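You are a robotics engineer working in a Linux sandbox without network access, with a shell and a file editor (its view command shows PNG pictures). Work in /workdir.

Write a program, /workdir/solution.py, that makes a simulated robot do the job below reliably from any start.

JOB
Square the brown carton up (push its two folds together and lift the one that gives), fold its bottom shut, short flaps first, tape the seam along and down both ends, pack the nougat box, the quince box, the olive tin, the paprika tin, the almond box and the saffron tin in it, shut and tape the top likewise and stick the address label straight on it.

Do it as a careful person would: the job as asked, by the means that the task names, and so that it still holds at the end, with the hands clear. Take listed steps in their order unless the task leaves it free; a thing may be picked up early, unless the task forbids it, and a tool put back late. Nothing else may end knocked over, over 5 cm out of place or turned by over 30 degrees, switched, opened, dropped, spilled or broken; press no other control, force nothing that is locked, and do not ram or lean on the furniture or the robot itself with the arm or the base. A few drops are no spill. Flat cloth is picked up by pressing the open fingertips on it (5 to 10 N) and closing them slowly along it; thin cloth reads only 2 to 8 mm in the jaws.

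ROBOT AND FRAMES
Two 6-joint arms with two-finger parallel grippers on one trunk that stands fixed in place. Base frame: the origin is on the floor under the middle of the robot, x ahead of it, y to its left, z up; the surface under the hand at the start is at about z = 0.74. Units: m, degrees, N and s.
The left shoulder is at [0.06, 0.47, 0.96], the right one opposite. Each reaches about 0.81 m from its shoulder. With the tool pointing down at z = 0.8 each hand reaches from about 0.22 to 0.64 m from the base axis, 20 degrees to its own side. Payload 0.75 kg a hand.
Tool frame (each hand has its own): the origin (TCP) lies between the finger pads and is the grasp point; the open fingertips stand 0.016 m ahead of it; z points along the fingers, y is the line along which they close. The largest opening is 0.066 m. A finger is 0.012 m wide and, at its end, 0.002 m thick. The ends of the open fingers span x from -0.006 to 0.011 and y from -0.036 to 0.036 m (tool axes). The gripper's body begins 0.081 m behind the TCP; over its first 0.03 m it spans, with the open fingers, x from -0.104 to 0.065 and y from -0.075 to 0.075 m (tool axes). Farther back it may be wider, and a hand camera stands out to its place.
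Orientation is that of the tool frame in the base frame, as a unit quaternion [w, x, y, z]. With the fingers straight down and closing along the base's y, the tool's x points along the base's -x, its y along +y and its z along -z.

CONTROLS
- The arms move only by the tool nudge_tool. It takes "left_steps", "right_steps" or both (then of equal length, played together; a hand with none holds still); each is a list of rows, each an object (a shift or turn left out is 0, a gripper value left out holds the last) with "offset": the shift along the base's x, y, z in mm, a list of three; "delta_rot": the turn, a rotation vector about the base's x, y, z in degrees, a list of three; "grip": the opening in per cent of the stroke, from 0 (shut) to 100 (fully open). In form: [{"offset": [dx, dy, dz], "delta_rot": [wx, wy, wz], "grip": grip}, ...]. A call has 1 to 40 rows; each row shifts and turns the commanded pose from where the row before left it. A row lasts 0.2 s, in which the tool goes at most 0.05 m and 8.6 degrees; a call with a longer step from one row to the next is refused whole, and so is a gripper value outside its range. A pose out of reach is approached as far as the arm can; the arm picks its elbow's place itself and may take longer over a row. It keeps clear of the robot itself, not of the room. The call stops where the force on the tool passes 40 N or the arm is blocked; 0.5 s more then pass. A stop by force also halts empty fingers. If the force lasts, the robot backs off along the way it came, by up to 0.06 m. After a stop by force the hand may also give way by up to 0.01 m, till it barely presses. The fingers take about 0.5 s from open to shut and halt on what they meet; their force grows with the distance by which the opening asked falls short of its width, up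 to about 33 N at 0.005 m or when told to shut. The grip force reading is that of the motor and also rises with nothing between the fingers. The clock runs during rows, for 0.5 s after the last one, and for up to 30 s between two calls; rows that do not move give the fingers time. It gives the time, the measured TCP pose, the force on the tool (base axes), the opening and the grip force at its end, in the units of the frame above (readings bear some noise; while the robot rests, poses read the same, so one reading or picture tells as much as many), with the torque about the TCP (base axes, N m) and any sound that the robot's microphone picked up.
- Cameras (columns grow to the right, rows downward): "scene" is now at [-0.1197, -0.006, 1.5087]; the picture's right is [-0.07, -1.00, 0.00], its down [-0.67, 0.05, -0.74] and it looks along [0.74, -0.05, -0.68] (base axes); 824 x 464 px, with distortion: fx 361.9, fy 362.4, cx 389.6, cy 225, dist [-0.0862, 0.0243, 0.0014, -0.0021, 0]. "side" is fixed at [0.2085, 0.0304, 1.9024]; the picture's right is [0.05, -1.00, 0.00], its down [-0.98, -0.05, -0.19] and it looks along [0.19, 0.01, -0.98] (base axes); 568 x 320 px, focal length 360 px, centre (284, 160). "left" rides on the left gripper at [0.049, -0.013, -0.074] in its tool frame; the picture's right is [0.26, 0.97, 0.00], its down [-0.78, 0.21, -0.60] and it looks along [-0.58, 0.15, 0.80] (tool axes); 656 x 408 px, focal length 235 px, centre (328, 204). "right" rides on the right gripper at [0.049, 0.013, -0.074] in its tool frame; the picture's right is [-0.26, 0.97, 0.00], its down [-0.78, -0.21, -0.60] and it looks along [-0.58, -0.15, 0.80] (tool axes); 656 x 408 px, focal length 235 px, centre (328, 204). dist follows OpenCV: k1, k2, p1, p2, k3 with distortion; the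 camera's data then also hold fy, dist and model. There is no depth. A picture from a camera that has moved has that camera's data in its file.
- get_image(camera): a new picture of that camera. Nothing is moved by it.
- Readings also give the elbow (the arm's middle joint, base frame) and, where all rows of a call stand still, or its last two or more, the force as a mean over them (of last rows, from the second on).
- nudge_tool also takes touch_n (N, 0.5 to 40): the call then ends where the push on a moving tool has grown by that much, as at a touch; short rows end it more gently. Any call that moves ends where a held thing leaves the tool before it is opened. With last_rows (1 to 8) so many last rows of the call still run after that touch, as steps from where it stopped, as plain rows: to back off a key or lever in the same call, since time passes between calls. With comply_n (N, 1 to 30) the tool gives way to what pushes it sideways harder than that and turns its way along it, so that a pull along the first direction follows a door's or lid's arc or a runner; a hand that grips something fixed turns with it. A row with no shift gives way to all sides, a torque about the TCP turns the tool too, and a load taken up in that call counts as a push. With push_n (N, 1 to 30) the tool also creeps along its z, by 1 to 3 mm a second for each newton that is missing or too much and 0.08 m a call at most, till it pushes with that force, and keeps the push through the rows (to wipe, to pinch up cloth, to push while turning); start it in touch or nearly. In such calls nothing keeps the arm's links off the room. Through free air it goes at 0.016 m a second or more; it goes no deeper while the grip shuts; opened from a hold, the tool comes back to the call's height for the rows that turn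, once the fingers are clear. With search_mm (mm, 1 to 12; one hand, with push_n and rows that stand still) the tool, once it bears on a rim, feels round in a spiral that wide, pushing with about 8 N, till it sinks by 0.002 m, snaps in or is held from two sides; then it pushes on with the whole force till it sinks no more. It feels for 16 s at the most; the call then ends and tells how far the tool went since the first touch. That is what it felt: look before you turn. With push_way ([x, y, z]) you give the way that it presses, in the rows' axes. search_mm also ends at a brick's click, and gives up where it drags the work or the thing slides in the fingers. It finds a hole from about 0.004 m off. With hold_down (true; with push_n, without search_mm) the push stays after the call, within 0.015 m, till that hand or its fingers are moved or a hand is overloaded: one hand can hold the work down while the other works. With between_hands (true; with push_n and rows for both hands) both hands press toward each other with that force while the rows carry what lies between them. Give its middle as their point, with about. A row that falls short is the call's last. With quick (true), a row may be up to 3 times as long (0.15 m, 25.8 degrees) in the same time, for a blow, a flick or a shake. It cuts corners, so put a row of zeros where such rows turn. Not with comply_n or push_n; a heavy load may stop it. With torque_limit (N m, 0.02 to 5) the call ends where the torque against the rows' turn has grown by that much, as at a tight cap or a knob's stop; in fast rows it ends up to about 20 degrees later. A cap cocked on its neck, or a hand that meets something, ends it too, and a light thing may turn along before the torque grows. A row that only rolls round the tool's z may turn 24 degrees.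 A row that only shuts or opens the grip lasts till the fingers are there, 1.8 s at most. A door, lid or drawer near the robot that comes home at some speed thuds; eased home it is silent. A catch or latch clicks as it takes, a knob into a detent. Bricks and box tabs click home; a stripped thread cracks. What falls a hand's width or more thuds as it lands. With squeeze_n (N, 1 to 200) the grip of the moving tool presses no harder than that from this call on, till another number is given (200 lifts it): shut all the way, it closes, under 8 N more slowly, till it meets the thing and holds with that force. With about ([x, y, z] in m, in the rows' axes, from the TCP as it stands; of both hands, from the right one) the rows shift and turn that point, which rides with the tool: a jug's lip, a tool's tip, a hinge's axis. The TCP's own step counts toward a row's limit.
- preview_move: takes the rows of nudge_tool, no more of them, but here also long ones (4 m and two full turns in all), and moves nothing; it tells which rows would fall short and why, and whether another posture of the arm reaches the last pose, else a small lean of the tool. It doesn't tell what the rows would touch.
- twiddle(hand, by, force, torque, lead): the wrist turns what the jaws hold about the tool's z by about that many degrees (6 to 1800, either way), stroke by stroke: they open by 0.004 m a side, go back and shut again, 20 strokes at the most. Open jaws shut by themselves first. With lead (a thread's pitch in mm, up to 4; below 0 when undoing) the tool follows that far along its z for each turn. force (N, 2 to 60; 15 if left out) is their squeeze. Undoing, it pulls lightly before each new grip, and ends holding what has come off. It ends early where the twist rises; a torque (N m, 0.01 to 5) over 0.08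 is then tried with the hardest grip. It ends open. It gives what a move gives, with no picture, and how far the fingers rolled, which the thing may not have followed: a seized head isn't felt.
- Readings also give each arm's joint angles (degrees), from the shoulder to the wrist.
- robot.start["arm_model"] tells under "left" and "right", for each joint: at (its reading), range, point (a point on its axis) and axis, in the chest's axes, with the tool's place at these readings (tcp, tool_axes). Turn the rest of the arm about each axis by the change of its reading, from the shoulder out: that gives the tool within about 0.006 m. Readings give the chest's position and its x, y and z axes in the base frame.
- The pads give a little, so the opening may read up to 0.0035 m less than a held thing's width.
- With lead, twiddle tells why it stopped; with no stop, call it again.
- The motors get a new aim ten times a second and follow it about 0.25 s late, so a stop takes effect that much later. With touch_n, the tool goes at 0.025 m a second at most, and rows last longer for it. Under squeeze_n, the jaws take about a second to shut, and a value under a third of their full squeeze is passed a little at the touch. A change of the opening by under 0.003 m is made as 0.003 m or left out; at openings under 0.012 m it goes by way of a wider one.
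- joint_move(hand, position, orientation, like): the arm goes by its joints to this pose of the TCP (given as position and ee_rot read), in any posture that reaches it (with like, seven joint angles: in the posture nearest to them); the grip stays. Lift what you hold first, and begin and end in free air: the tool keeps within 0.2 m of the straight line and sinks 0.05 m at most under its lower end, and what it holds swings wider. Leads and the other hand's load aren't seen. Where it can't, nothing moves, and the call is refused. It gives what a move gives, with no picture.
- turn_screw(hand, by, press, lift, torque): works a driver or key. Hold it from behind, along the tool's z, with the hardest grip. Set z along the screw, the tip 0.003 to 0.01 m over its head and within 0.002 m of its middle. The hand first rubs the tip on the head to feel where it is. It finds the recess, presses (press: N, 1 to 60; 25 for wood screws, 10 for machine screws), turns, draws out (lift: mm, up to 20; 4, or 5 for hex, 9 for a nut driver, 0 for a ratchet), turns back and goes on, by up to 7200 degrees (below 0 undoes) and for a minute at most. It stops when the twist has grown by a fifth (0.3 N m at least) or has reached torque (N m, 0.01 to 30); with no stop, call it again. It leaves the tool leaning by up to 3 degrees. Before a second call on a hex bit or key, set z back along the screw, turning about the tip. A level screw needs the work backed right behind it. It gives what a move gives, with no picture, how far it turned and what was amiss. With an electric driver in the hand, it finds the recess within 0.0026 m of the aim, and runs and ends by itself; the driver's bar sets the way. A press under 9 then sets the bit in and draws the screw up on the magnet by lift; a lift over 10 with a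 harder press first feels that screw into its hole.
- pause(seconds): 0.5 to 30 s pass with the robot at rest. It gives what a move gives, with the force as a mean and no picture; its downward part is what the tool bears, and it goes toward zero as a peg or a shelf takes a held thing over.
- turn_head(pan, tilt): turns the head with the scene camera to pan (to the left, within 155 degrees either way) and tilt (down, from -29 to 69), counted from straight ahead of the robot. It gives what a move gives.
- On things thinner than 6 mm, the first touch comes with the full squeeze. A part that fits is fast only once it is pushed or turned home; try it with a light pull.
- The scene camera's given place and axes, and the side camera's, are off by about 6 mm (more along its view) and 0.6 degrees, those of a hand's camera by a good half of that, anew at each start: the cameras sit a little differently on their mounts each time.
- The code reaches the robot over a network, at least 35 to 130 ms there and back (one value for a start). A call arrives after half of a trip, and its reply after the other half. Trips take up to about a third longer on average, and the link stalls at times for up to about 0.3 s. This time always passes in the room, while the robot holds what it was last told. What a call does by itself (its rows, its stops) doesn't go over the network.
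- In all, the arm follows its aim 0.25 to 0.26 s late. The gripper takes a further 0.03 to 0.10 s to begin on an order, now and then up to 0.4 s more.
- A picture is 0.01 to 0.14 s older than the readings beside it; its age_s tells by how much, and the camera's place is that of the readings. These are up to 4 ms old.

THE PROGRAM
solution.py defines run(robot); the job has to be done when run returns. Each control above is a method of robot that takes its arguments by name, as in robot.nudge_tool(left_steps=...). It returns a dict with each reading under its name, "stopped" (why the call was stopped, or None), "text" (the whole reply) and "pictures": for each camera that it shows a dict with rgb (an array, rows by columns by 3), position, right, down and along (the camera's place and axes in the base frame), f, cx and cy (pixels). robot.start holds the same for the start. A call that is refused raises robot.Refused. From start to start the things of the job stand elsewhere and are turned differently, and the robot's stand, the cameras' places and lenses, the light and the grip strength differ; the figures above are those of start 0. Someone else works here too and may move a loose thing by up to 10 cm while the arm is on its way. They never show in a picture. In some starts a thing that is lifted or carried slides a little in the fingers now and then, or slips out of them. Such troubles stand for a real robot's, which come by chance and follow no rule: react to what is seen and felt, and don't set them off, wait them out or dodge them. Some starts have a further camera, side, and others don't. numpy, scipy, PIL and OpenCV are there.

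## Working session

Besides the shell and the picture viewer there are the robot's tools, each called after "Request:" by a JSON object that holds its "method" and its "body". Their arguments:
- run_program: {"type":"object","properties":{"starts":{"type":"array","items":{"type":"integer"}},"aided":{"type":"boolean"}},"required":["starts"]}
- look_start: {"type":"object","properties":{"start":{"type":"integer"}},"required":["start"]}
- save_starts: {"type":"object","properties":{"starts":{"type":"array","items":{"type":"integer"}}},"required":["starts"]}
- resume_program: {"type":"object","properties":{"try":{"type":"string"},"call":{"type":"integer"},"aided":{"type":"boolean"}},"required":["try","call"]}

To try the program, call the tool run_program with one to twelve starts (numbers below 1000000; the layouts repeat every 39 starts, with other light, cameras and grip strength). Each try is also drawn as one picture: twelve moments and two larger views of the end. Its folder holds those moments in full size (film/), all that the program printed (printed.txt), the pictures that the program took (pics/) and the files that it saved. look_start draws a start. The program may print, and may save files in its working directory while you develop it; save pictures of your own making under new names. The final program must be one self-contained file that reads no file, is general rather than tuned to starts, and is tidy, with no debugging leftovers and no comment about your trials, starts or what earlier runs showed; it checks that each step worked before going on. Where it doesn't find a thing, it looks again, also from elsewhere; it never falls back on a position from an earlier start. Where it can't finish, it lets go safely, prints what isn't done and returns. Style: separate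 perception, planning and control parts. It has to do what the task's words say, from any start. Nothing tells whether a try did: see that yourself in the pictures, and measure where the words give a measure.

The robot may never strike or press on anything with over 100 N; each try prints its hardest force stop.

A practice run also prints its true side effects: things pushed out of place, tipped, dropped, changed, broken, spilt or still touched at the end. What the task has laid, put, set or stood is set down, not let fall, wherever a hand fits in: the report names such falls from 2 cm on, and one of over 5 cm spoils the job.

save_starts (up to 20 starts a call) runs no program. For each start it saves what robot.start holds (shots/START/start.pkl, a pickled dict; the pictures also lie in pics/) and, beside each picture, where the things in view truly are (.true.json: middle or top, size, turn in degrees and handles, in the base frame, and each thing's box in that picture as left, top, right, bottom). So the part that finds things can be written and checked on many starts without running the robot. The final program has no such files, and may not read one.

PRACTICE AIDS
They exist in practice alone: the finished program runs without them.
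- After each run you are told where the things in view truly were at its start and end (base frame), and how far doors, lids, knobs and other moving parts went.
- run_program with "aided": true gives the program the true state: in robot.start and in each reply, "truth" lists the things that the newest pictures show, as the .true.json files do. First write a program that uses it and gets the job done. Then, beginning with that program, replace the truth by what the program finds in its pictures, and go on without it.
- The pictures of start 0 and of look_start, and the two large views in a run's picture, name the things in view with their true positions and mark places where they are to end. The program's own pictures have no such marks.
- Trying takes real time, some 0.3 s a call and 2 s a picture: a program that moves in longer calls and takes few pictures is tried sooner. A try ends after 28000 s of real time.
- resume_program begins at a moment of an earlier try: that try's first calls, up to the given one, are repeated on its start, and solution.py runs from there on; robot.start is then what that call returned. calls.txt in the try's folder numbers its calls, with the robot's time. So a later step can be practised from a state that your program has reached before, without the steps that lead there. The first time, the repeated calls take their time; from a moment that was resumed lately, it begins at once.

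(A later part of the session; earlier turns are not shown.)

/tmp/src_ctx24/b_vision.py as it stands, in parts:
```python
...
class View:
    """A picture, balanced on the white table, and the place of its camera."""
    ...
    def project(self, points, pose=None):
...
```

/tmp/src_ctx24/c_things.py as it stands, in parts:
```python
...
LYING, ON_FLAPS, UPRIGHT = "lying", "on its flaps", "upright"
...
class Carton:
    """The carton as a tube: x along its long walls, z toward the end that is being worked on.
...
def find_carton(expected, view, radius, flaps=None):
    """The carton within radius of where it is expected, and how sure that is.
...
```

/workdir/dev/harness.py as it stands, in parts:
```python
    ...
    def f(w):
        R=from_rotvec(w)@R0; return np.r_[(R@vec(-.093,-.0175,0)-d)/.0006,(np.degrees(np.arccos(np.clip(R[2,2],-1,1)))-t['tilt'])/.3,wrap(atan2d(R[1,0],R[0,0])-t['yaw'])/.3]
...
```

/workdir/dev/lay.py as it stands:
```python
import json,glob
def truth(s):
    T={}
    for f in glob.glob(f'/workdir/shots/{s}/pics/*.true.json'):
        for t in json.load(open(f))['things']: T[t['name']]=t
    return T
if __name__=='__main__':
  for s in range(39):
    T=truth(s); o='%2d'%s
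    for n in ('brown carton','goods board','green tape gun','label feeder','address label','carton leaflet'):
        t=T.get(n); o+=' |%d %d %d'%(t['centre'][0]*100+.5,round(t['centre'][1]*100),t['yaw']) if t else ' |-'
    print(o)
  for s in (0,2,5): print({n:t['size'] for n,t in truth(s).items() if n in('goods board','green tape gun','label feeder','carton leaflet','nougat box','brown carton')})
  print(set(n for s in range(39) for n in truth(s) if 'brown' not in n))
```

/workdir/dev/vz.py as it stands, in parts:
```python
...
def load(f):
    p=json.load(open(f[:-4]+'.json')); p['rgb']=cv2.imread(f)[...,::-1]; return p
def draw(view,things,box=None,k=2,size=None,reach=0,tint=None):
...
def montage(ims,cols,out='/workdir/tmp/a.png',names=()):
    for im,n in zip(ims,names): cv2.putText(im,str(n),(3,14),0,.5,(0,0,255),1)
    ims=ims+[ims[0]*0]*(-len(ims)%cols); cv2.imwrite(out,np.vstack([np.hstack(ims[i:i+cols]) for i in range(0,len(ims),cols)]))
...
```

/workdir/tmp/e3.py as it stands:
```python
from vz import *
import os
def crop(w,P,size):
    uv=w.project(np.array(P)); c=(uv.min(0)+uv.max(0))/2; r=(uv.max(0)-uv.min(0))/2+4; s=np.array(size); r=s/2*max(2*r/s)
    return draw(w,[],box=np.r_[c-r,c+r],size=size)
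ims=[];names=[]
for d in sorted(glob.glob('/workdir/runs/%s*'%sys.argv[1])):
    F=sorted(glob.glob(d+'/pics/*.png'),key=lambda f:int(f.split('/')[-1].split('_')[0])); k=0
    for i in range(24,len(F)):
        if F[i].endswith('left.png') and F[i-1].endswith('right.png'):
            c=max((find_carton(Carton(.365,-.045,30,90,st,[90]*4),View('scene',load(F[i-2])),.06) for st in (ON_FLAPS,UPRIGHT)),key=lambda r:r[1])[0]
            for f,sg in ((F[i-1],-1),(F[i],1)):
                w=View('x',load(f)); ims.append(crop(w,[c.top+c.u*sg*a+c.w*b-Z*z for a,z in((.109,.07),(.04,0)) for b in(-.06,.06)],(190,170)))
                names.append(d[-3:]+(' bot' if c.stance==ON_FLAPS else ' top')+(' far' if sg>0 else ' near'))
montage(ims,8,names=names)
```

Request:
{"method": "run_program", "body": {"starts": [480,481,482,483,484,485,486,487,488,489,490,491], "aided": false}}

```text
start 480: the program ran to its end; ended at 1313 s after 650 calls; force stops 0; side effects: none; picture: runs/135_start480/film.png
truly, at the start (base frame, m): brown carton middle [0.462, 0.034, 0.742], turned -123.0 degrees; nougat box middle [0.47, 0.331, 0.762], turned 88.0 degrees; brown carton inside top [0.427, 0.057, 0.813], turned -123.0 degrees; quince box middle [0.548, 0.276, 0.767], turned 88.0 degrees; olive tin middle [0.552, 0.38, 0.765], turned 88.0 degrees; paprika tin middle [0.628, 0.262, 0.77], turned 88.0 degrees; almond box middle [0.632, 0.376, 0.768], turned 88.0 degrees; saffron tin middle [0.694, 0.317, 0.762], turned 88.0 degrees; address label middle [0.45, -0.517, 0.815], turned -68.0 degrees; brown carton back bottom flap middle [0.315, -0.037, 0.751], turned to 0.0 degrees (shut 90.0, open 0.0); brown carton back wall middle [0.386, -0.083, 0.751],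 turned to 178.0 degrees (shut 90.0, open 0.0); goods board middle [0.57, 0.327, 0.745], turned 88.0 degrees; brown carton back top flap middle [0.456, -0.129, 0.751], turned to 0.0 degrees (shut 90.0, open 0.0); brown carton front bottom flap middle [0.392, 0.08, 0.742], turned to 0.0 degrees (shut 90.0, open 0.0); brown carton left bottom flap middle [0.414, 0.107, 0.748], turned to 0.0 degrees (shut 90.0, open 0.0); brown carton left wall middle [0.481, 0.064, 0.748], turned to 2.0 degrees (shut 90.0, open 0.0)
truly, at the end (base frame, m): brown carton middle [0.336, 0.016, 0.79], turned 28.0 degrees; nougat box middle [0.429, -0.025, 0.759], turned 118.0 degrees; quince box middle [0.389, -0.076, 0.76], turned 120.0 degrees; olive tin middle [0.312, -0.051, 0.762], turned -61.0 degrees; paprika tin middle [0.353, -0.012, 0.763], turned 118.0 degrees; almond box middle [0.386, -0.077, 0.795], turned 119.0 degrees; saffron tin middle [0.35, -0.012, 0.795], turned 117.0 degrees; address label middle [0.388, -0.081, 0.841], turned -61.0 degrees; label feeder middle [0.485, -0.503, 0.777], turned -68.0 degrees; green tape gun middle [0.444, -0.312, 0.769], turned 6.0 degrees; goods board middle [0.57, 0.327, 0.745], turned 88.0 degrees
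truly, parts that move: brown carton back bottom flap turns from 90 (shut) to 0 (open) degrees: 0 at the start, -10.3 to 90.8 on the way, 90 at the end; brown carton back wall turns from 90 (shut) to 0 (open) degrees: 178 at the start, 45 to 178 on the way, 90.5 at the end; brown carton back top flap turns from 90 (shut) to 0 (open) degrees: 0 at the start, -128.9 to 90.8 on the way, 90.6 at the end; brown carton front bottom flap turns from 90 (shut) to 0 (open) degrees: 0 at the start, -1.3 to 90.7 on the way, 90 at the end; brown carton left bottom flap turns from 90 (shut) to 0 (open) degrees: 0 at the start, 0 to 147.6 on the way, 89.7 at the end; brown carton left wall turns from 90 (shut) to 0 (open) degrees: 2 at the start, 2 to 135 on the way, 89.5 at the end; brown carton front top flap turns from 90 (shut) to 0 (open) degrees: 0 at the start, -126.3 to 90.7 on the way, 90.6 at the end; brown carton left top flap turns from 90 (shut) to 0 (open) degrees: 0 at the start, 0 to 138.9 on the way, 93.8 at the end

start 481: the program ran to its end; ended at 1018 s after 533 calls; force stops 0; side effects: none; picture: runs/135_start481/film.png
truly, at the start (base frame, m): brown carton middle [0.432, -0.013, 0.742], turned -77.0 degrees; nougat box middle [0.423, 0.295, 0.762], turned 88.0 degrees; brown carton inside top [0.391, -0.023, 0.813], turned -77.0 degrees; quince box middle [0.501, 0.24, 0.767], turned 88.0 degrees; olive tin middle [0.504, 0.344, 0.765], turned 88.0 degrees; paprika tin middle [0.581, 0.228, 0.77], turned 88.0 degrees; almond box middle [0.584, 0.342, 0.768], turned 88.0 degrees; saffron tin middle [0.647, 0.283, 0.762], turned 88.0 degrees; address label middle [0.498, -0.527, 0.815], turned -108.0 degrees; brown carton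 back bottom flap middle [0.383, -0.169, 0.751], turned to 0.0 degrees (shut 90.0, open 0.0); brown carton front bottom flap middle [0.35, -0.033, 0.742], turned to 0.0 degrees (shut 90.0, open 0.0); brown carton left bottom flap middle [0.346, 0.002, 0.748], turned to 0.0 degrees (shut 90.0, open 0.0); brown carton back wall middle [0.464, -0.15, 0.751], turned to 178.0 degrees (shut 90.0, open 0.0); brown carton left wall middle [0.424, 0.021, 0.748], turned to 2.0 degrees (shut 90.0, open 0.0); brown carton back top flap middle [0.546, -0.13, 0.751], turned to 0.0 degrees (shut 90.0, open 0.0); brown carton front top flap middle [0.513, 0.006, 0.742], turned to 0.0 degrees (shut 90.0, open 0.0)
truly, at the end (base frame, m): brown carton middle [0.33, 0.023, 0.79], turned 29.0 degrees; nougat box middle [0.416, -0.014, 0.759], turned -61.0 degrees; brown carton inside top [0.365, -0.04, 0.748], turned 29.0 degrees; quince box middle [0.378, -0.066, 0.76], turned 120.0 degrees; olive tin middle [0.304, -0.049, 0.762], turned 117.0 degrees; paprika tin middle [0.348, -0.004, 0.763], turned 117.0 degrees; almond box middle [0.381, -0.062, 0.795], turned 120.0 degrees; saffron tin middle [0.341, -0.002, 0.795], turned 119.0 degrees; address label middle [0.386, -0.071, 0.84], turned -61.0 degrees; label feeder middle [0.534, -0.539, 0.777], turned -108.0 degrees; green tape gun middle [0.505, -0.375, 0.769], turned -3.0 degrees; goods board middle [0.523, 0.292, 0.745], turned 88.0 degrees
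truly, parts that move: brown carton back bottom flap turns from 90 (shut) to 0 (open) degrees: 0 at the start, -9 to 90.4 on the way, 90 at the end; brown carton front bottom flap turns from 90 (shut) to 0 (open) degrees: 0 at the start, -2 to 90.4 on the way, 90 at the end; brown carton left bottom flap turns from 90 (shut) to 0 (open) degrees: 0 at the start, 0 to 140.8 on the way, 89.7 at the end; brown carton back wall turns from 90 (shut) to 0 (open) degrees: 178 at the start, 45 to 178 on the way, 90.3 at the end; brown carton left wall turns from 90 (shut) to 0 (open) degrees: 2 at the start, 2 to 135 on the way, 89.7 at the end; brown carton back top flap turns from 90 (shut) to 0 (open) degrees: 0 at the start, -120.9 to 90.7 on the way, 90.6 at the end; brown carton front top flap turns from 90 (shut) to 0 (open) degrees: 0 at the start, -124.3 to 90.8 on the way, 90.6 at the end; brown carton left top flap turns from 90 (shut) to 0 (open) degrees: 0 at the start, 0 to 139.6 on the way, 93.9 at the end

start 482: the program ran to its end; ended at 1072 s after 552 calls; force stops 0; side effects: none; picture: runs/135_start482/film.png
truly, at the start (base frame, m): brown carton middle [0.46, 0.067, 0.742], turned -98.0 degrees; nougat box middle [0.54, 0.489, 0.762], turned -28.0 degrees; brown carton inside top [0.418, 0.073, 0.813], turned -98.0 degrees; quince box middle [0.456, 0.443, 0.767], turned -28.0 degrees; olive tin middle [0.547, 0.394, 0.765], turned -28.0 degrees; paprika tin middle [0.409, 0.378, 0.77], turned -28.0 degrees; almond box middle [0.509, 0.323, 0.768], turned -28.0 degrees; saffron tin middle [0.429, 0.294, 0.762], turned -28.0 degrees; address label middle [0.517, -0.44, 0.815], turned -121.0 degrees; brown carton back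 bottom flap middle [0.358, -0.06, 0.751], turned to 0.0 degrees (shut 90.0, open 0.0); brown carton back wall middle [0.441, -0.072, 0.751], turned to 178.0 degrees (shut 90.0, open 0.0); brown carton front bottom flap middle [0.377, 0.078, 0.742], turned to 0.0 degrees (shut 90.0, open 0.0); brown carton left bottom flap middle [0.385, 0.112, 0.748], turned to 0.0 degrees (shut 90.0, open 0.0); brown carton left wall middle [0.465, 0.102, 0.748], turned to 2.0 degrees (shut 90.0, open 0.0); brown carton back top flap middle [0.524, -0.083, 0.751], turned to 0.0 degrees (shut 90.0, open 0.0); goods board middle [0.492, 0.401, 0.745], turned -28.0 degrees
truly, at the end (base frame, m): brown carton middle [0.333, 0.018, 0.79], turned 30.0 degrees; nougat box middle [0.423, -0.016, 0.759], turned -61.0 degrees; brown carton inside top [0.369, -0.044, 0.748], turned 30.0 degrees; olive tin middle [0.304, -0.053, 0.762], turned -63.0 degrees; paprika tin middle [0.353, -0.012, 0.763], turned -61.0 degrees; almond box middle [0.387, -0.073, 0.795], turned -60.0 degrees; saffron tin middle [0.353, -0.003, 0.795], turned -59.0 degrees; address label middle [0.388, -0.073, 0.84], turned -60.0 degrees; label feeder middle [0.55, -0.46, 0.777], turned -121.0 degrees; goods board middle [0.492, 0.401, 0.745], turned -28.0 degrees; green tape gun middle [0.541, -0.257, 0.769], turned 18.0 degrees
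truly, parts that move: brown carton back bottom flap turns from 90 (shut) to 0 (open) degrees: 0 at the start, -10.4 to 90.6 on the way, 90 at the end; brown carton back wall turns from 90 (shut) to 0 (open) degrees: 178 at the start, 45 to 178 on the way, 90.6 at the end; brown carton front bottom flap turns from 90 (shut) to 0 (open) degrees: 0 at the start, -1.9 to 90.5 on the way, 90 at the end; brown carton left bottom flap turns from 90 (shut) to 0 (open) degrees: 0 at the start, 0 to 142.5 on the way, 89.7 at the end; brown carton left wall turns from 90 (shut) to 0 (open) degrees: 2 at the start, 2 to 135 on the way, 89.4 at the end; brown carton back top flap turns from 90 (shut) to 0 (open) degrees: 0 at the start, -125.8 to 90.5 on the way, 90.4 at the end; brown carton front top flap turns from 90 (shut) to 0 (open) degrees: 0 at the start, -120.7 to 90.5 on the way, 90.4 at the end; brown carton left top flap turns from 90 (shut) to 0 (open) degrees: 0 at the start, 0 to 138.9 on the way, 90.8 at the end

start 483: the program ran to its end; ended at 1259 s after 624 calls; force stops 0; side effects: none; picture: runs/135_start483/film.png
truly, at the start (base frame, m): brown carton middle [0.383, 0.17, 0.742], turned -70.0 degrees; nougat box middle [0.626, 0.499, 0.762], turned -95.0 degrees; brown carton inside top [0.343, 0.156, 0.813], turned -70.0 degrees; quince box middle [0.552, 0.559, 0.767], turned -95.0 degrees; olive tin middle [0.542, 0.455, 0.765], turned -95.0 degrees; paprika tin middle [0.473, 0.576, 0.77], turned -95.0 degrees; almond box middle [0.462, 0.463, 0.768], turned -95.0 degrees; saffron tin middle [0.404, 0.525, 0.762], turned -95.0 degrees; address label middle [0.452, -0.326, 0.815], turned -112.0 degrees; brown carton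 back bottom flap middle [0.351, 0.01, 0.751], turned to 0.0 degrees (shut 90.0, open 0.0); brown carton front bottom flap middle [0.304, 0.142, 0.742], turned to 0.0 degrees (shut 90.0, open 0.0); brown carton left bottom flap middle [0.295, 0.176, 0.748], turned to 0.0 degrees (shut 90.0, open 0.0); brown carton back wall middle [0.43, 0.038, 0.751], turned to 178.0 degrees (shut 90.0, open 0.0); brown carton left wall middle [0.371, 0.203, 0.748], turned to 2.0 degrees (shut 90.0, open 0.0); brown carton back top flap middle [0.509, 0.066, 0.751], turned to 0.0 degrees (shut 90.0, open 0.0); green tape gun middle [0.423, -0.159, 0.769], turned 2.0 degrees
truly, at the end (base frame, m): brown carton middle [0.314, 0.098, 0.79], turned 32.0 degrees; nougat box middle [0.402, 0.06, 0.759], turned 121.0 degrees; brown carton inside top [0.351, 0.037, 0.748], turned 32.0 degrees; quince box middle [0.365, 0.01, 0.76], turned -57.0 degrees; olive tin middle [0.292, 0.027, 0.762], turned 123.0 degrees; paprika tin middle [0.331, 0.072, 0.763], turned -59.0 degrees; almond box middle [0.368, 0.008, 0.795], turned -58.0 degrees; saffron tin middle [0.331, 0.074, 0.795], turned -58.0 degrees; address label middle [0.371, 0.008, 0.841], turned -59.0 degrees; label feeder middle [0.487, -0.34, 0.777], turned -112.0 degrees; goods board middle [0.527, 0.509, 0.745], turned -95.0 degrees; green tape gun middle [0.423, -0.158, 0.769], turned 1.0 degrees
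truly, parts that move: brown carton back bottom flap turns from 90 (shut) to 0 (open) degrees: 0 at the start, -9.7 to 90.7 on the way, 90 at the end; brown carton front bottom flap turns from 90 (shut) to 0 (open) degrees: 0 at the start, -1.5 to 90.6 on the way, 90 at the end; brown carton left bottom flap turns from 90 (shut) to 0 (open) degrees: 0 at the start, 0 to 138 on the way, 89.7 at the end; brown carton back wall turns from 90 (shut) to 0 (open) degrees: 178 at the start, 45 to 178 on the way, 90.5 at the end; brown carton left wall turns from 90 (shut) to 0 (open) degrees: 2 at the start, 2 to 135 on the way, 89.5 at the end; brown carton back top flap turns from 90 (shut) to 0 (open) degrees: 0 at the start, -123.3 to 90.6 on the way, 90.5 at the end; brown carton left top flap turns from 90 (shut) to 0 (open) degrees: 0 at the start, 0 to 139.3 on the way, 91.6 at the end; brown carton front top flap turns from 90 (shut) to 0 (open) degrees: 0 at the start, -122.9 to 90.6 on the way, 90.4 at the end

start 484: the program ran to its end; ended at 1218 s after 610 calls; force stops 0; side effects: none; picture: runs/135_start484/film.png
truly, at the start (base frame, m): brown carton middle [0.449, 0.137, 0.742], turned -103.0 degrees; nougat box middle [0.313, 0.413, 0.762], turned 88.0 degrees; brown carton inside top [0.408, 0.147, 0.813], turned -103.0 degrees; quince box middle [0.391, 0.359, 0.767], turned 88.0 degrees; olive tin middle [0.395, 0.463, 0.765], turned 88.0 degrees; paprika tin middle [0.471, 0.346, 0.77], turned 88.0 degrees; almond box middle [0.474, 0.46, 0.768], turned 88.0 degrees; saffron tin middle [0.537, 0.401, 0.762], turned 88.0 degrees; address label middle [0.395, -0.37, 0.815], turned -122.0 degrees; goods board middle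 [0.413, 0.41, 0.745], turned 88.0 degrees; brown carton back bottom flap middle [0.335, 0.021, 0.751], turned to 0.0 degrees (shut 90.0, open 0.0); brown carton back wall middle [0.417, 0.001, 0.751], turned to 178.0 degrees (shut 90.0, open 0.0); brown carton front bottom flap middle [0.368, 0.157, 0.742], turned to 0.0 degrees (shut 90.0, open 0.0); brown carton left bottom flap middle [0.38, 0.19, 0.748], turned to 0.0 degrees (shut 90.0, open 0.0); brown carton back top flap middle [0.498, -0.018, 0.751], turned to 0.0 degrees (shut 90.0, open 0.0); brown carton left wall middle [0.457, 0.171, 0.748], turned to 2.0 degrees (shut 90.0, open 0.0)
truly, at the end (base frame, m): brown carton middle [0.337, 0.021, 0.79], turned 28.0 degrees; nougat box middle [0.425, -0.02, 0.759], turned 118.0 degrees; brown carton inside top [0.371, -0.042, 0.748], turned 28.0 degrees; quince box middle [0.386, -0.07, 0.76], turned 119.0 degrees; olive tin middle [0.312, -0.05, 0.762], turned 116.0 degrees; paprika tin middle [0.352, -0.009, 0.763], turned 117.0 degrees; almond box middle [0.385, -0.07, 0.795], turned -62.0 degrees; saffron tin middle [0.355, -0.013, 0.795], turned 118.0 degrees; address label middle [0.39, -0.072, 0.84], turned -62.0 degrees; label feeder middle [0.427, -0.39, 0.777], turned -122.0 degrees; goods board middle [0.413, 0.41, 0.745], turned 88.0 degrees; green tape gun middle [0.412, -0.227, 0.769], turned 13.0 degrees
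truly, parts that move: brown carton back bottom flap turns from 90 (shut) to 0 (open) degrees: 0 at the start, -10.3 to 90.7 on the way, 90 at the end; brown carton back wall turns from 90 (shut) to 0 (open) degrees: 178 at the start, 45 to 178 on the way, 90.3 at the end; brown carton front bottom flap turns from 90 (shut) to 0 (open) degrees: 0 at the start, -1.5 to 90.7 on the way, 90 at the end; brown carton left bottom flap turns from 90 (shut) to 0 (open) degrees: 0 at the start, 0 to 137.6 on the way, 89.7 at the end; brown carton back top flap turns from 90 (shut) to 0 (open) degrees: 0 at the start, -129.5 to 90.8 on the way, 90.6 at the end; brown carton left wall turns from 90 (shut) to 0 (open) degrees: 2 at the start, 2 to 135 on the way, 89.7 at the end; brown carton left top flap turns from 90 (shut) to 0 (open) degrees: 0 at the start, 0 to 139.3 on the way, 94.2 at the end; brown carton front top flap turns from 90 (shut) to 0 (open) degrees: 0 at the start, -122.9 to 90.8 on the way, 90.6 at the end

start 485: the program ran to its end; ended at 1072 s after 553 calls; force stops 0; side effects: none; picture: runs/135_start485/film.png
truly, at the start (base frame, m): brown carton middle [0.405, 0.068, 0.742], turned -90.0 degrees; nougat box middle [0.415, 0.449, 0.762], turned 79.0 degrees; brown carton inside top [0.363, 0.068, 0.813], turned -90.0 degrees; quince box middle [0.484, 0.383, 0.767], turned 79.0 degrees; olive tin middle [0.503, 0.485, 0.765], turned 79.0 degrees; paprika tin middle [0.56, 0.358, 0.77], turned 79.0 degrees; almond box middle [0.582, 0.47, 0.768], turned 79.0 degrees; saffron tin middle [0.634, 0.402, 0.762], turned 79.0 degrees; address label middle [0.437, -0.415, 0.815], turned -90.0 degrees; brown carton front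 bottom flap middle [0.322, 0.068, 0.742], turned to 0.0 degrees (shut 90.0, open 0.0); brown carton back bottom flap middle [0.322, -0.072, 0.751], turned to 0.0 degrees (shut 90.0, open 0.0); brown carton left bottom flap middle [0.326, 0.103, 0.748], turned to 0.0 degrees (shut 90.0, open 0.0); brown carton back wall middle [0.405, -0.072, 0.751], turned to 178.0 degrees (shut 90.0, open 0.0); brown carton left wall middle [0.405, 0.103, 0.748], turned to 2.0 degrees (shut 90.0, open 0.0); brown carton front top flap middle [0.489, 0.068, 0.742], turned to 0.0 degrees (shut 90.0, open 0.0); brown carton left top flap middle [0.485, 0.103, 0.748], turned to 0.0 degrees (shut 90.0, open 0.0)
truly, at the end (base frame, m): brown carton middle [0.336, 0.021, 0.79], turned 29.0 degrees; quince box middle [0.383, -0.068, 0.76], turned 120.0 degrees; olive tin middle [0.31, -0.051, 0.762], turned 121.0 degrees; paprika tin middle [0.352, -0.006, 0.763], turned 118.0 degrees; almond box middle [0.384, -0.069, 0.795], turned 120.0 degrees; saffron tin middle [0.348, -0.005, 0.795], turned -61.0 degrees; address label middle [0.39, -0.072, 0.84], turned -62.0 degrees; label feeder middle [0.475, -0.415, 0.777], turned -90.0 degrees; goods board middle [0.513, 0.43, 0.745], turned 79.0 degrees; green tape gun middle [0.427, -0.266, 0.769], turned -1.0 degrees
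truly, parts that move: brown carton front bottom flap turns from 90 (shut) to 0 (open) degrees: 0 at the start, -1.5 to 90.7 on the way, 90 at the end; brown carton back bottom flap turns from 90 (shut) to 0 (open) degrees: 0 at the start, -9.3 to 90.8 on the way, 90 at the end; brown carton left bottom flap turns from 90 (shut) to 0 (open) degrees: 0 at the start, 0 to 139.1 on the way, 89.7 at the end; brown carton back wall turns from 90 (shut) to 0 (open) degrees: 178 at the start, 45 to 178 on the way, 90.4 at the end; brown carton left wall turns from 90 (shut) to 0 (open) degrees: 2 at the start, 2 to 135 on the way, 89.6 at the end; brown carton front top flap turns from 90 (shut) to 0 (open) degrees: 0 at the start, -124.6 to 90.7 on the way, 90.6 at the end; brown carton left top flap turns from 90 (shut) to 0 (open) degrees: 0 at the start, 0 to 139.1 on the way, 93.6 at the end; brown carton back top flap turns from 90 (shut) to 0 (open) degrees: 0 at the start, -122.3 to 90.7 on the way, 90.6 at the end

start 486: the program ran to its end; ended at 996 s after 527 calls; force stops 0; side effects: none; picture: runs/135_start486/film.png
truly, at the start (base frame, m): brown carton middle [0.469, -0.026, 0.742], turned -111.0 degrees; nougat box middle [0.538, 0.22, 0.762], turned 164.0 degrees; brown carton inside top [0.43, -0.011, 0.813], turned -111.0 degrees; quince box middle [0.61, 0.282, 0.767], turned 164.0 degrees; olive tin middle [0.51, 0.311, 0.765], turned 164.0 degrees; paprika tin middle [0.641, 0.356, 0.77], turned 164.0 degrees; almond box middle [0.532, 0.388, 0.768], turned 164.0 degrees; saffron tin middle [0.604, 0.434, 0.762], turned 164.0 degrees; address label middle [0.479, -0.486, 0.815], turned -103.0 degrees; goods board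 middle [0.565, 0.316, 0.745], turned 164.0 degrees; brown carton back bottom flap middle [0.34, -0.126, 0.751], turned to 0.0 degrees (shut 90.0, open 0.0); brown carton front bottom flap middle [0.391, 0.004, 0.742], turned to 0.0 degrees (shut 90.0, open 0.0); brown carton left bottom flap middle [0.407, 0.036, 0.748], turned to 0.0 degrees (shut 90.0, open 0.0); brown carton back wall middle [0.419, -0.156, 0.751], turned to 178.0 degrees (shut 90.0, open 0.0); brown carton left wall middle [0.482, 0.007, 0.748], turned to 2.0 degrees (shut 90.0, open 0.0); brown carton back top flap middle [0.497, -0.186, 0.751], turned to 0.0 degrees (shut 90.0, open 0.0)
truly, at the end (base frame, m): brown carton middle [0.333, 0.015, 0.79], turned 29.0 degrees; nougat box middle [0.423, -0.029, 0.759], turned 120.0 degrees; quince box middle [0.382, -0.077, 0.76], turned 119.0 degrees; olive tin middle [0.308, -0.059, 0.762], turned 121.0 degrees; paprika tin middle [0.349, -0.017, 0.763], turned 119.0 degrees; almond box middle [0.379, -0.077, 0.795], turned 119.0 degrees; saffron tin middle [0.346, -0.015, 0.795], turned 120.0 degrees; address label middle [0.387, -0.078, 0.84], turned -62.0 degrees; label feeder middle [0.516, -0.495, 0.777], turned -103.0 degrees; green tape gun middle [0.547, -0.305, 0.769], turned 6.0 degrees; goods board middle [0.565, 0.316, 0.745], turned 164.0 degrees
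truly, parts that move: brown carton back bottom flap turns from 90 (shut) to 0 (open) degrees: 0 at the start, -9.5 to 90.5 on the way, 90 at the end; brown carton front bottom flap turns from 90 (shut) to 0 (open) degrees: 0 at the start, -2.1 to 90.5 on the way, 90 at the end; brown carton left bottom flap turns from 90 (shut) to 0 (open) degrees: 0 at the start, 0 to 145.9 on the way, 89.7 at the end; brown carton back wall turns from 90 (shut) to 0 (open) degrees: 178 at the start, 45 to 178 on the way, 90.5 at the end; brown carton left wall turns from 90 (shut) to 0 (open) degrees: 2 at the start, 2 to 135 on the way, 89.5 at the end; brown carton back top flap turns from 90 (shut) to 0 (open) degrees: 0 at the start, -125.8 to 90.5 on the way, 90.4 at the end; brown carton front top flap turns from 90 (shut) to 0 (open) degrees: 0 at the start, -120.5 to 90.6 on the way, 90.4 at the end; brown carton left top flap turns from 90 (shut) to 0 (open) degrees: 0 at the start, 0 to 139 on the way, 91.4 at the end

start 487: the program ran to its end; ended at 1067 s after 559 calls; force stops 0; side effects: none; picture: runs/135_start487/film.png
truly, at the start (base frame, m): brown carton middle [0.456, 0.077, 0.742], turned -95.0 degrees; nougat box middle [0.66, 0.345, 0.762], turned -144.0 degrees; brown carton inside top [0.414, 0.08, 0.813], turned -95.0 degrees; quince box middle [0.655, 0.44, 0.767], turned -144.0 degrees; olive tin middle [0.571, 0.379, 0.765], turned -144.0 degrees; paprika tin middle [0.616, 0.511, 0.77], turned -144.0 degrees; almond box middle [0.524, 0.444, 0.768], turned -144.0 degrees; saffron tin middle [0.532, 0.529, 0.762], turned -144.0 degrees; address label middle [0.514, -0.416, 0.815], turned -103.0 degrees; brown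 carton back bottom flap middle [0.361, -0.056, 0.751], turned to 0.0 degrees (shut 90.0, open 0.0); brown carton back wall middle [0.444, -0.063, 0.751], turned to 178.0 degrees (shut 90.0, open 0.0); brown carton front bottom flap middle [0.372, 0.084, 0.742], turned to 0.0 degrees (shut 90.0, open 0.0); brown carton left bottom flap middle [0.379, 0.118, 0.748], turned to 0.0 degrees (shut 90.0, open 0.0); brown carton left wall middle [0.459, 0.112, 0.748], turned to 2.0 degrees (shut 90.0, open 0.0); brown carton back top flap middle [0.528, -0.07, 0.751], turned to 0.0 degrees (shut 90.0, open 0.0); brown carton front top flap middle [0.539, 0.07, 0.742], turned to 0.0 degrees (shut 90.0, open 0.0)
truly, at the end (base frame, m): brown carton middle [0.331, 0.02, 0.79], turned 28.0 degrees; nougat box middle [0.418, -0.022, 0.759], turned 118.0 degrees; brown carton inside top [0.365, -0.043, 0.748], turned 28.0 degrees; quince box middle [0.377, -0.068, 0.76], turned 118.0 degrees; olive tin middle [0.302, -0.051, 0.762], turned -64.0 degrees; paprika tin middle [0.344, -0.01, 0.763], turned 121.0 degrees; almond box middle [0.38, -0.072, 0.795], turned 117.0 degrees; saffron tin middle [0.342, -0.005, 0.795], turned 119.0 degrees; address label middle [0.383, -0.072, 0.84], turned -62.0 degrees; label feeder middle [0.551, -0.425, 0.777], turned -103.0 degrees; green tape gun middle [0.498, -0.256, 0.769], turned -1.0 degrees; goods board middle [0.601, 0.426, 0.745], turned -144.0 degrees
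truly, parts that move: brown carton back bottom flap turns from 90 (shut) to 0 (open) degrees: 0 at the start, -9.2 to 90.5 on the way, 90 at the end; brown carton back wall turns from 90 (shut) to 0 (open) degrees: 178 at the start, 45 to 178 on the way, 90.2 at the end; brown carton front bottom flap turns from 90 (shut) to 0 (open) degrees: 0 at the start, -2.7 to 90.5 on the way, 90 at the end; brown carton left bottom flap turns from 90 (shut) to 0 (open) degrees: 0 at the start, 0 to 139.4 on the way, 89.7 at the end; brown carton left wall turns from 90 (shut) to 0 (open) degrees: 2 at the start, 2 to 135 on the way, 89.8 at the end; brown carton back top flap turns from 90 (shut) to 0 (open) degrees: 0 at the start, -125.4 to 90.6 on the way, 90.5 at the end; brown carton front top flap turns from 90 (shut) to 0 (open) degrees: 0 at the start, -120.6 to 90.6 on the way, 90.5 at the end; brown carton left top flap turns from 90 (shut) to 0 (open) degrees: 0 at the start, 0 to 138.8 on the way, 92.7 at the end

start 488: the program ran to its end; ended at 1131 s after 590 calls; force stops 0; side effects: none; picture: runs/135_start488/film.png
truly, at the start (base frame, m): brown carton middle [0.4, 0.159, 0.742], turned -77.0 degrees; nougat box middle [0.425, 0.405, 0.762], turned 97.0 degrees; brown carton inside top [0.359, 0.149, 0.813], turned -77.0 degrees; quince box middle [0.511, 0.363, 0.767], turned 97.0 degrees; olive tin middle [0.498, 0.466, 0.765], turned 97.0 degrees; paprika tin middle [0.591, 0.363, 0.77], turned 97.0 degrees; almond box middle [0.577, 0.476, 0.768], turned 97.0 degrees; saffron tin middle [0.648, 0.427, 0.762], turned 97.0 degrees; address label middle [0.421, -0.458, 0.815], turned -69.0 degrees; brown carton back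 bottom flap middle [0.35, 0.004, 0.751], turned to 0.0 degrees (shut 90.0, open 0.0); brown carton front bottom flap middle [0.319, 0.14, 0.742], turned to 0.0 degrees (shut 90.0, open 0.0); brown carton back wall middle [0.432, 0.023, 0.751], turned to 178.0 degrees (shut 90.0, open 0.0); brown carton left bottom flap middle [0.314, 0.175, 0.748], turned to 0.0 degrees (shut 90.0, open 0.0); brown carton left wall middle [0.392, 0.193, 0.748], turned to 2.0 degrees (shut 90.0, open 0.0); brown carton back top flap middle [0.514, 0.042, 0.751], turned to 0.0 degrees (shut 90.0, open 0.0); brown carton front top flap middle [0.482, 0.178, 0.742], turned to 0.0 degrees (shut 90.0, open 0.0)
truly, at the end (base frame, m): brown carton middle [0.332, 0.022, 0.79], turned 28.0 degrees; nougat box middle [0.417, -0.017, 0.759], turned 119.0 degrees; quince box middle [0.38, -0.067, 0.76], turned -62.0 degrees; olive tin middle [0.302, -0.048, 0.762], turned -60.0 degrees; paprika tin middle [0.35, -0.006, 0.763], turned 118.0 degrees; almond box middle [0.383, -0.067, 0.795], turned 119.0 degrees; saffron tin middle [0.346, -0.004, 0.795], turned 119.0 degrees; address label middle [0.385, -0.07, 0.841], turned -61.0 degrees; label feeder middle [0.457, -0.445, 0.777], turned -69.0 degrees; green tape gun middle [0.442, -0.287, 0.769], turned -6.0 degrees; goods board middle [0.524, 0.417, 0.745], turned 97.0 degrees
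truly, parts that move: brown carton back bottom flap turns from 90 (shut) to 0 (open) degrees: 0 at the start, -9.4 to 90.5 on the way, 90 at the end; brown carton front bottom flap turns from 90 (shut) to 0 (open) degrees: 0 at the start, -3.5 to 90.6 on the way, 90 at the end; brown carton back wall turns from 90 (shut) to 0 (open) degrees: 178 at the start, 45 to 178 on the way, 90.4 at the end; brown carton left bottom flap turns from 90 (shut) to 0 (open) degrees: 0 at the start, 0 to 139.9 on the way, 89.7 at the end; brown carton left wall turns from 90 (shut) to 0 (open) degrees: 2 at the start, 2 to 135 on the way, 89.6 at the end; brown carton back top flap turns from 90 (shut) to 0 (open) degrees: 0 at the start, -128.5 to 90.6 on the way, 90.5 at the end; brown carton front top flap turns from 90 (shut) to 0 (open) degrees: 0 at the start, -121.5 to 90.6 on the way, 90.5 at the end; brown carton left top flap turns from 90 (shut) to 0 (open) degrees: 0 at the start, 0 to 138.9 on the way, 91.9 at the end

start 489: the program ran to its end; ended at 1204 s after 594 calls; force stops 0; side effects: none; picture: runs/135_start489/film.png
truly, at the start (base frame, m): brown carton middle [0.433, 0.027, 0.742], turned -82.0 degrees; nougat box middle [0.494, 0.258, 0.762], turned 168.0 degrees; brown carton inside top [0.391, 0.021, 0.813], turned -82.0 degrees; quince box middle [0.562, 0.325, 0.767], turned 168.0 degrees; olive tin middle [0.46, 0.347, 0.765], turned 168.0 degrees; paprika tin middle [0.589, 0.401, 0.77], turned 168.0 degrees; almond box middle [0.477, 0.426, 0.768], turned 168.0 degrees; saffron tin middle [0.547, 0.476, 0.762], turned 168.0 degrees; address label middle [0.419, -0.497, 0.815], turned -66.0 degrees; brown carton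 back bottom flap middle [0.371, -0.124, 0.751], turned to 0.0 degrees (shut 90.0, open 0.0); brown carton front bottom flap middle [0.35, 0.015, 0.742], turned to 0.0 degrees (shut 90.0, open 0.0); brown carton left bottom flap middle [0.349, 0.05, 0.748], turned to 0.0 degrees (shut 90.0, open 0.0); brown carton back wall middle [0.454, -0.111, 0.751], turned to 178.0 degrees (shut 90.0, open 0.0); goods board middle [0.516, 0.356, 0.745], turned 168.0 degrees; brown carton left wall middle [0.428, 0.062, 0.748], turned to 2.0 degrees (shut 90.0, open 0.0); brown carton back top flap middle [0.537, -0.099, 0.751], turned to 0.0 degrees (shut 90.0, open 0.0)
truly, at the end (base frame, m): brown carton middle [0.332, 0.022, 0.79], turned 29.0 degrees; nougat box middle [0.422, -0.018, 0.759], turned 121.0 degrees; brown carton inside top [0.367, -0.041, 0.748], turned 29.0 degrees; quince box middle [0.381, -0.068, 0.76], turned 118.0 degrees; olive tin middle [0.304, -0.05, 0.762], turned 119.0 degrees; paprika tin middle [0.346, -0.008, 0.763], turned 120.0 degrees; almond box middle [0.381, -0.072, 0.795], turned 118.0 degrees; saffron tin middle [0.343, -0.001, 0.795], turned -61.0 degrees; address label middle [0.385, -0.071, 0.84], turned -61.0 degrees; label feeder middle [0.454, -0.481, 0.777], turned -66.0 degrees; green tape gun middle [0.487, -0.299, 0.769], turned -2.0 degrees; goods board middle [0.516, 0.356, 0.745], turned 168.0 degrees
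truly, parts that move: brown carton back bottom flap turns from 90 (shut) to 0 (open) degrees: 0 at the start, -9.7 to 90.6 on the way, 90 at the end; brown carton front bottom flap turns from 90 (shut) to 0 (open) degrees: 0 at the start, -2 to 90.7 on the way, 90 at the end; brown carton left bottom flap turns from 90 (shut) to 0 (open) degrees: 0 at the start, 0 to 141.3 on the way, 89.7 at the end; brown carton back wall turns from 90 (shut) to 0 (open) degrees: 178 at the start, 45 to 178 on the way, 90.5 at the end; brown carton left wall turns from 90 (shut) to 0 (open) degrees: 2 at the start, 2 to 135 on the way, 89.5 at the end; brown carton back top flap turns from 90 (shut) to 0 (open) degrees: 0 at the start, -123.3 to 90.7 on the way, 90.6 at the end; brown carton front top flap turns from 90 (shut) to 0 (open) degrees: 0 at the start, -123.5 to 90.8 on the way, 90.6 at the end; brown carton left top flap turns from 90 (shut) to 0 (open) degrees: 0 at the start, -0.4 to 139.2 on the way, 93.5 at the end

start 490: the program ran to its end; ended at 1091 s after 554 calls; force stops 0; side effects: none; picture: runs/135_start490/film.png
truly, at the start (base frame, m): brown carton middle [0.459, 0.075, 0.742], turned -109.0 degrees; nougat box middle [0.415, 0.494, 0.762], turned 47.0 degrees; brown carton inside top [0.42, 0.088, 0.813], turned -109.0 degrees; quince box middle [0.437, 0.401, 0.767], turned 47.0 degrees; olive tin middle [0.508, 0.476, 0.765], turned 47.0 degrees; paprika tin middle [0.488, 0.339, 0.77], turned 47.0 degrees; almond box middle [0.566, 0.421, 0.768], turned 47.0 degrees; saffron tin middle [0.574, 0.336, 0.762], turned 47.0 degrees; address label middle [0.437, -0.415, 0.815], turned -90.0 degrees; brown carton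 back bottom flap middle [0.335, -0.031, 0.751], turned to 0.0 degrees (shut 90.0, open 0.0); brown carton back wall middle [0.414, -0.058, 0.751], turned to 178.0 degrees (shut 90.0, open 0.0); goods board middle [0.487, 0.425, 0.745], turned 47.0 degrees; brown carton back top flap middle [0.494, -0.085, 0.751], turned to 0.0 degrees (shut 90.0, open 0.0); brown carton front bottom flap middle [0.38, 0.102, 0.742], turned to 0.0 degrees (shut 90.0, open 0.0); brown carton left bottom flap middle [0.395, 0.134, 0.748], turned to 0.0 degrees (shut 90.0, open 0.0); brown carton left wall middle [0.471, 0.108, 0.748], turned to 2.0 degrees (shut 90.0, open 0.0)
truly, at the end (base frame, m): brown carton middle [0.335, 0.021, 0.79], turned 29.0 degrees; nougat box middle [0.423, -0.015, 0.759], turned 119.0 degrees; brown carton inside top [0.37, -0.042, 0.748], turned 29.0 degrees; quince box middle [0.385, -0.066, 0.76], turned 120.0 degrees; olive tin middle [0.315, -0.05, 0.762], turned 119.0 degrees; paprika tin middle [0.353, -0.007, 0.763], turned -61.0 degrees; almond box middle [0.386, -0.072, 0.795], turned -63.0 degrees; saffron tin middle [0.351, -0.003, 0.795], turned -60.0 degrees; address label middle [0.39, -0.073, 0.84], turned -61.0 degrees; label feeder middle [0.475, -0.415, 0.777], turned -90.0 degrees; goods board middle [0.487, 0.425, 0.745], turned 47.0 degrees; green tape gun middle [0.432, -0.266, 0.769], turned -1.0 degrees
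truly, parts that move: brown carton back bottom flap turns from 90 (shut) to 0 (open) degrees: 0 at the start, -9.8 to 90.7 on the way, 90 at the end; brown carton back wall turns from 90 (shut) to 0 (open) degrees: 178 at the start, 45 to 178 on the way, 90.3 at the end; brown carton back top flap turns from 90 (shut) to 0 (open) degrees: 0 at the start, -125.3 to 90.8 on the way, 90.6 at the end; brown carton front bottom flap turns from 90 (shut) to 0 (open) degrees: 0 at the start, -1.9 to 90.7 on the way, 90 at the end; brown carton left bottom flap turns from 90 (shut) to 0 (open) degrees: 0 at the start, 0 to 140.1 on the way, 89.7 at the end; brown carton left wall turns from 90 (shut) to 0 (open) degrees: 2 at the start, 2 to 135 on the way, 89.7 at the end; brown carton left top flap turns from 90 (shut) to 0 (open) degrees: 0 at the start, 0 to 139 on the way, 94.1 at the end; brown carton front top flap turns from 90 (shut) to 0 (open) degrees: 0 at the start, -126 to 90.8 on the way, 90.6 at the end

start 491: the program ran to its end; ended at 1212 s after 600 calls; force stops 0; side effects: none; picture: runs/135_start491/film.png
truly, at the start (base frame, m): brown carton middle [0.396, 0.054, 0.742], turned -116.0 degrees; nougat box middle [0.409, 0.339, 0.762], turned 89.0 degrees; brown carton inside top [0.358, 0.073, 0.813], turned -116.0 degrees; quince box middle [0.487, 0.286, 0.767], turned 89.0 degrees; olive tin middle [0.49, 0.39, 0.765], turned 89.0 degrees; paprika tin middle [0.567, 0.274, 0.77], turned 89.0 degrees; almond box middle [0.57, 0.388, 0.768], turned 89.0 degrees; saffron tin middle [0.632, 0.329, 0.762], turned 89.0 degrees; address label middle [0.487, -0.42, 0.815], turned -86.0 degrees; brown carton back bottom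 flap middle [0.259, -0.034, 0.751], turned to 0.0 degrees (shut 90.0, open 0.0); brown carton back wall middle [0.334, -0.071, 0.751], turned to 178.0 degrees (shut 90.0, open 0.0); brown carton front bottom flap middle [0.321, 0.091, 0.742], turned to 0.0 degrees (shut 90.0, open 0.0); brown carton left bottom flap middle [0.34, 0.121, 0.748], turned to 0.0 degrees (shut 90.0, open 0.0); brown carton back top flap middle [0.41, -0.108, 0.751], turned to 0.0 degrees (shut 90.0, open 0.0); brown carton left wall middle [0.411, 0.086, 0.748], turned to 2.0 degrees (shut 90.0, open 0.0); brown carton front top flap middle [0.471, 0.017, 0.742], turned to 0.0 degrees (shut 90.0, open 0.0)
truly, at the end (base frame, m): brown carton middle [0.332, 0.02, 0.79], turned 28.0 degrees; nougat box middle [0.418, -0.019, 0.759], turned -64.0 degrees; quince box middle [0.38, -0.068, 0.76], turned 119.0 degrees; olive tin middle [0.302, -0.052, 0.762], turned 117.0 degrees; paprika tin middle [0.347, -0.007, 0.763], turned 116.0 degrees; almond box middle [0.378, -0.068, 0.795], turned -62.0 degrees; saffron tin middle [0.347, -0.008, 0.795], turned 118.0 degrees; address label middle [0.386, -0.073, 0.84], turned -62.0 degrees; label feeder middle [0.525, -0.417, 0.777], turned -86.0 degrees; green tape gun middle [0.431, -0.257, 0.769], turned -2.0 degrees; goods board middle [0.509, 0.337, 0.745], turned 89.0 degrees
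truly, parts that move: brown carton back bottom flap turns from 90 (shut) to 0 (open) degrees: 0 at the start, -10.4 to 90.7 on the way, 90 at the end; brown carton back wall turns from 90 (shut) to 0 (open) degrees: 178 at the start, 45 to 178 on the way, 90.6 at the end; brown carton front bottom flap turns from 90 (shut) to 0 (open) degrees: 0 at the start, -1.6 to 90.6 on the way, 90 at the end; brown carton left bottom flap turns from 90 (shut) to 0 (open) degrees: 0 at the start, 0 to 140.5 on the way, 89.7 at the end; brown carton back top flap turns from 90 (shut) to 0 (open) degrees: 0 at the start, -123.6 to 90.6 on the way, 90.5 at the end; brown carton left wall turns from 90 (shut) to 0 (open) degrees: 2 at the start, 2 to 135 on the way, 89.4 at the end; brown carton front top flap turns from 90 (shut) to 0 (open) degrees: 0 at the start, -126 to 90.6 on the way, 90.5 at the end; brown carton left top flap turns from 90 (shut) to 0 (open) degrees: 0 at the start, 0 to 139.2 on the way, 91.7 at the end
```

```bash
cd /workdir && export PYTHONPATH=dev:tmp:$PYTHONPATH OMP_NUM_THREADS=1 && wc -c runs/135_*/printed.txt | tail -13; cat runs/135_*/printed.txt | sort | uniq -c; python3 tmp/e3.py 135; cp tmp/a.png tmp/ends135.png; head -5 runs/135_start480/calls.txt; ls runs/135_start480; grep -il "left the tool\|thud" runs/135_*/calls.txt
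```

```text
0 runs/135_start480/printed.txt
0 runs/135_start481/printed.txt
0 runs/135_start482/printed.txt
0 runs/135_start483/printed.txt
0 runs/135_start484/printed.txt
0 runs/135_start485/printed.txt
0 runs/135_start486/printed.txt
0 runs/135_start487/printed.txt
0 runs/135_start488/printed.txt
0 runs/135_start489/printed.txt
0 runs/135_start490/printed.txt
0 runs/135_start491/printed.txt
0 total
1 2.1 s nudge_tool
2 5.9 s nudge_tool
3 7.3 s turn_head
4 7.4 s get_image
5 11.1 s nudge_tool
calls.txt
film
film.png
pics
printed.txt
solution.py
```

View /workdir/tmp/ends135.png

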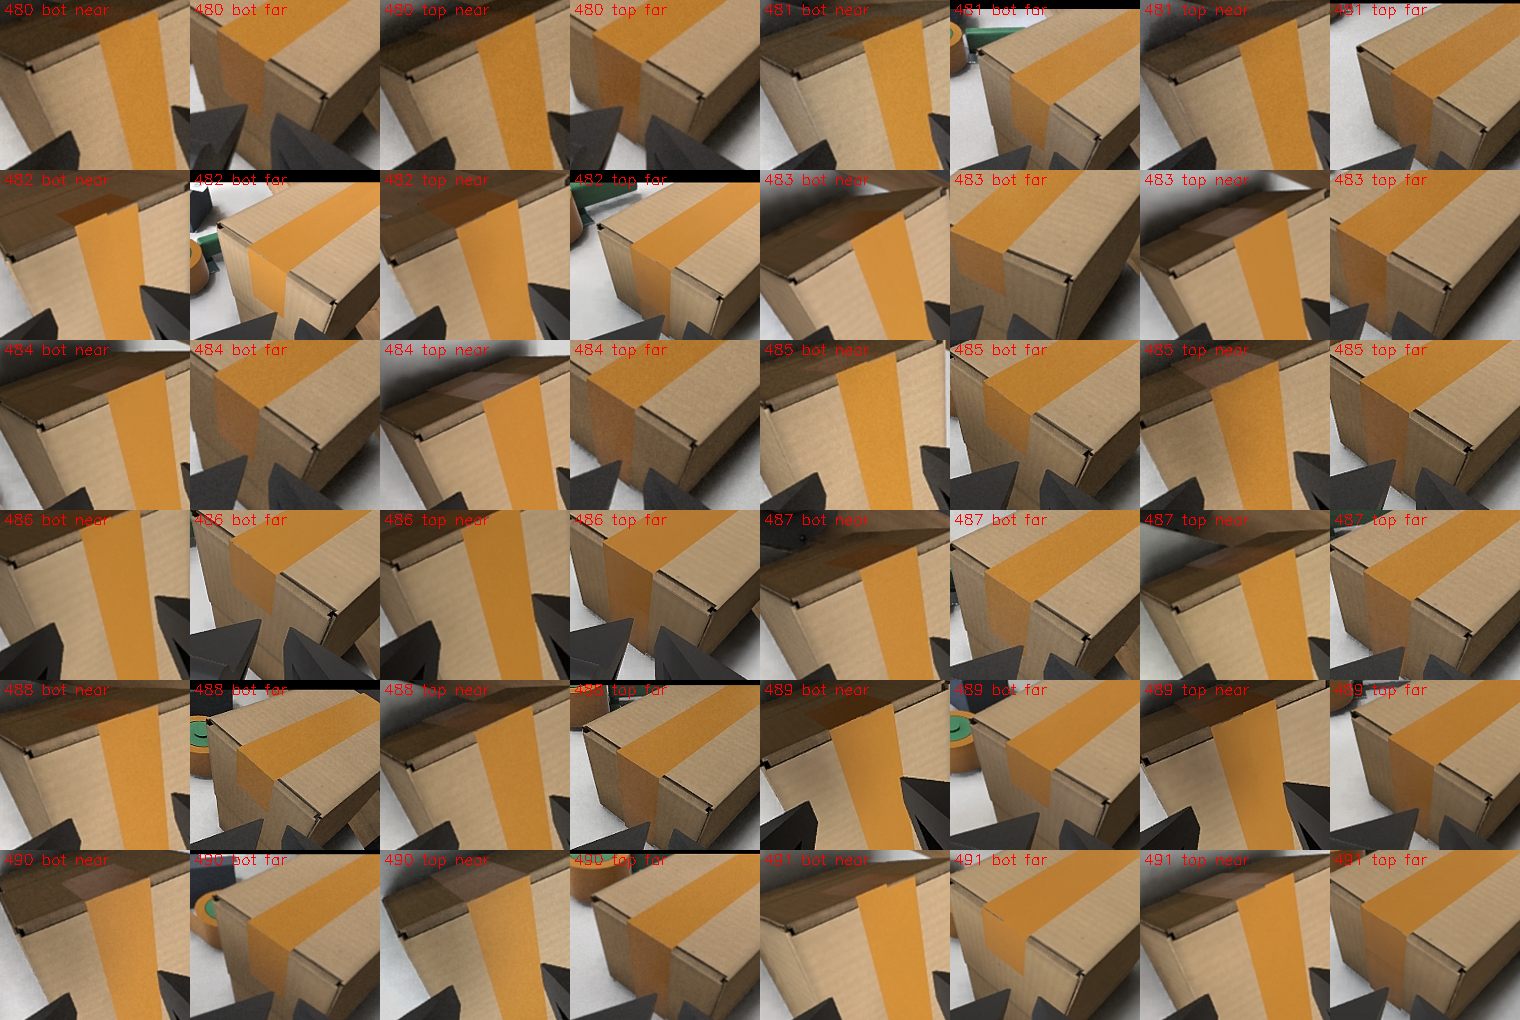

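```bash
cd /workdir && export PYTHONPATH=dev:tmp:$PYTHONPATH OMP_NUM_THREADS=1 && cat > tmp/e4.py <<'E'
from vz import *
def crop(w,P,size):
    uv=w.project(np.array(P)); c=(uv.min(0)+uv.max(0))/2; r=(uv.max(0)-uv.min(0))/2+4; s=np.array(size); r=s/2*max(2*r/s)
    return draw(w,[],box=np.r_[c-r,c+r],size=size)
def bright(im): 
    a=np.asarray(im); b=(255*(a/255.)**.7).astype('uint8'); return b if isinstance(im,np.ndarray) else type(im)._new(im,__import__('PIL.Image').Image.fromarray(b).im)
ims=[];names=[]
for d in sorted(glob.glob('/workdir/runs/%s*'%sys.argv[1])):
    F=sorted(glob.glob(d+'/pics/*.png'),key=lambda f:int(f.split('/')[-1].split('_')[0])); B=None
    for i in range(24,len(F)):
        if F[i].endswith('left.png') and F[i-1].endswith('right.png'):
            w=View('scene',load(F[i-2]))
            c=max((find_carton(Carton(.365,-.045,30,90,st,[90]*4),w,.06) for st in (ON_FLAPS,UPRIGHT)),key=lambda r:r[1])[0]
            if c.stance==ON_FLAPS: B=w,c
    w=View('scene',load([f for f in F if f.endswith('scene.png')][-1])); c=find_carton(Carton(.365,0,30,90,UPRIGHT,[90]*4),w,.13)[0]
    for (w,c),n in ((B,' bottom'),((w,c),' end')):
        ims.append(bright(crop(w,[c.top+c.u*a+c.w*b-Z*z for a in(-.11,.11) for b in(-.075,.075) for z in (0,.1)],(250,250)))); names.append(d[-3:]+n)
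montage(ims,6,names=names)
E
python3 tmp/e4.py 135
```

```text
(no output)
```

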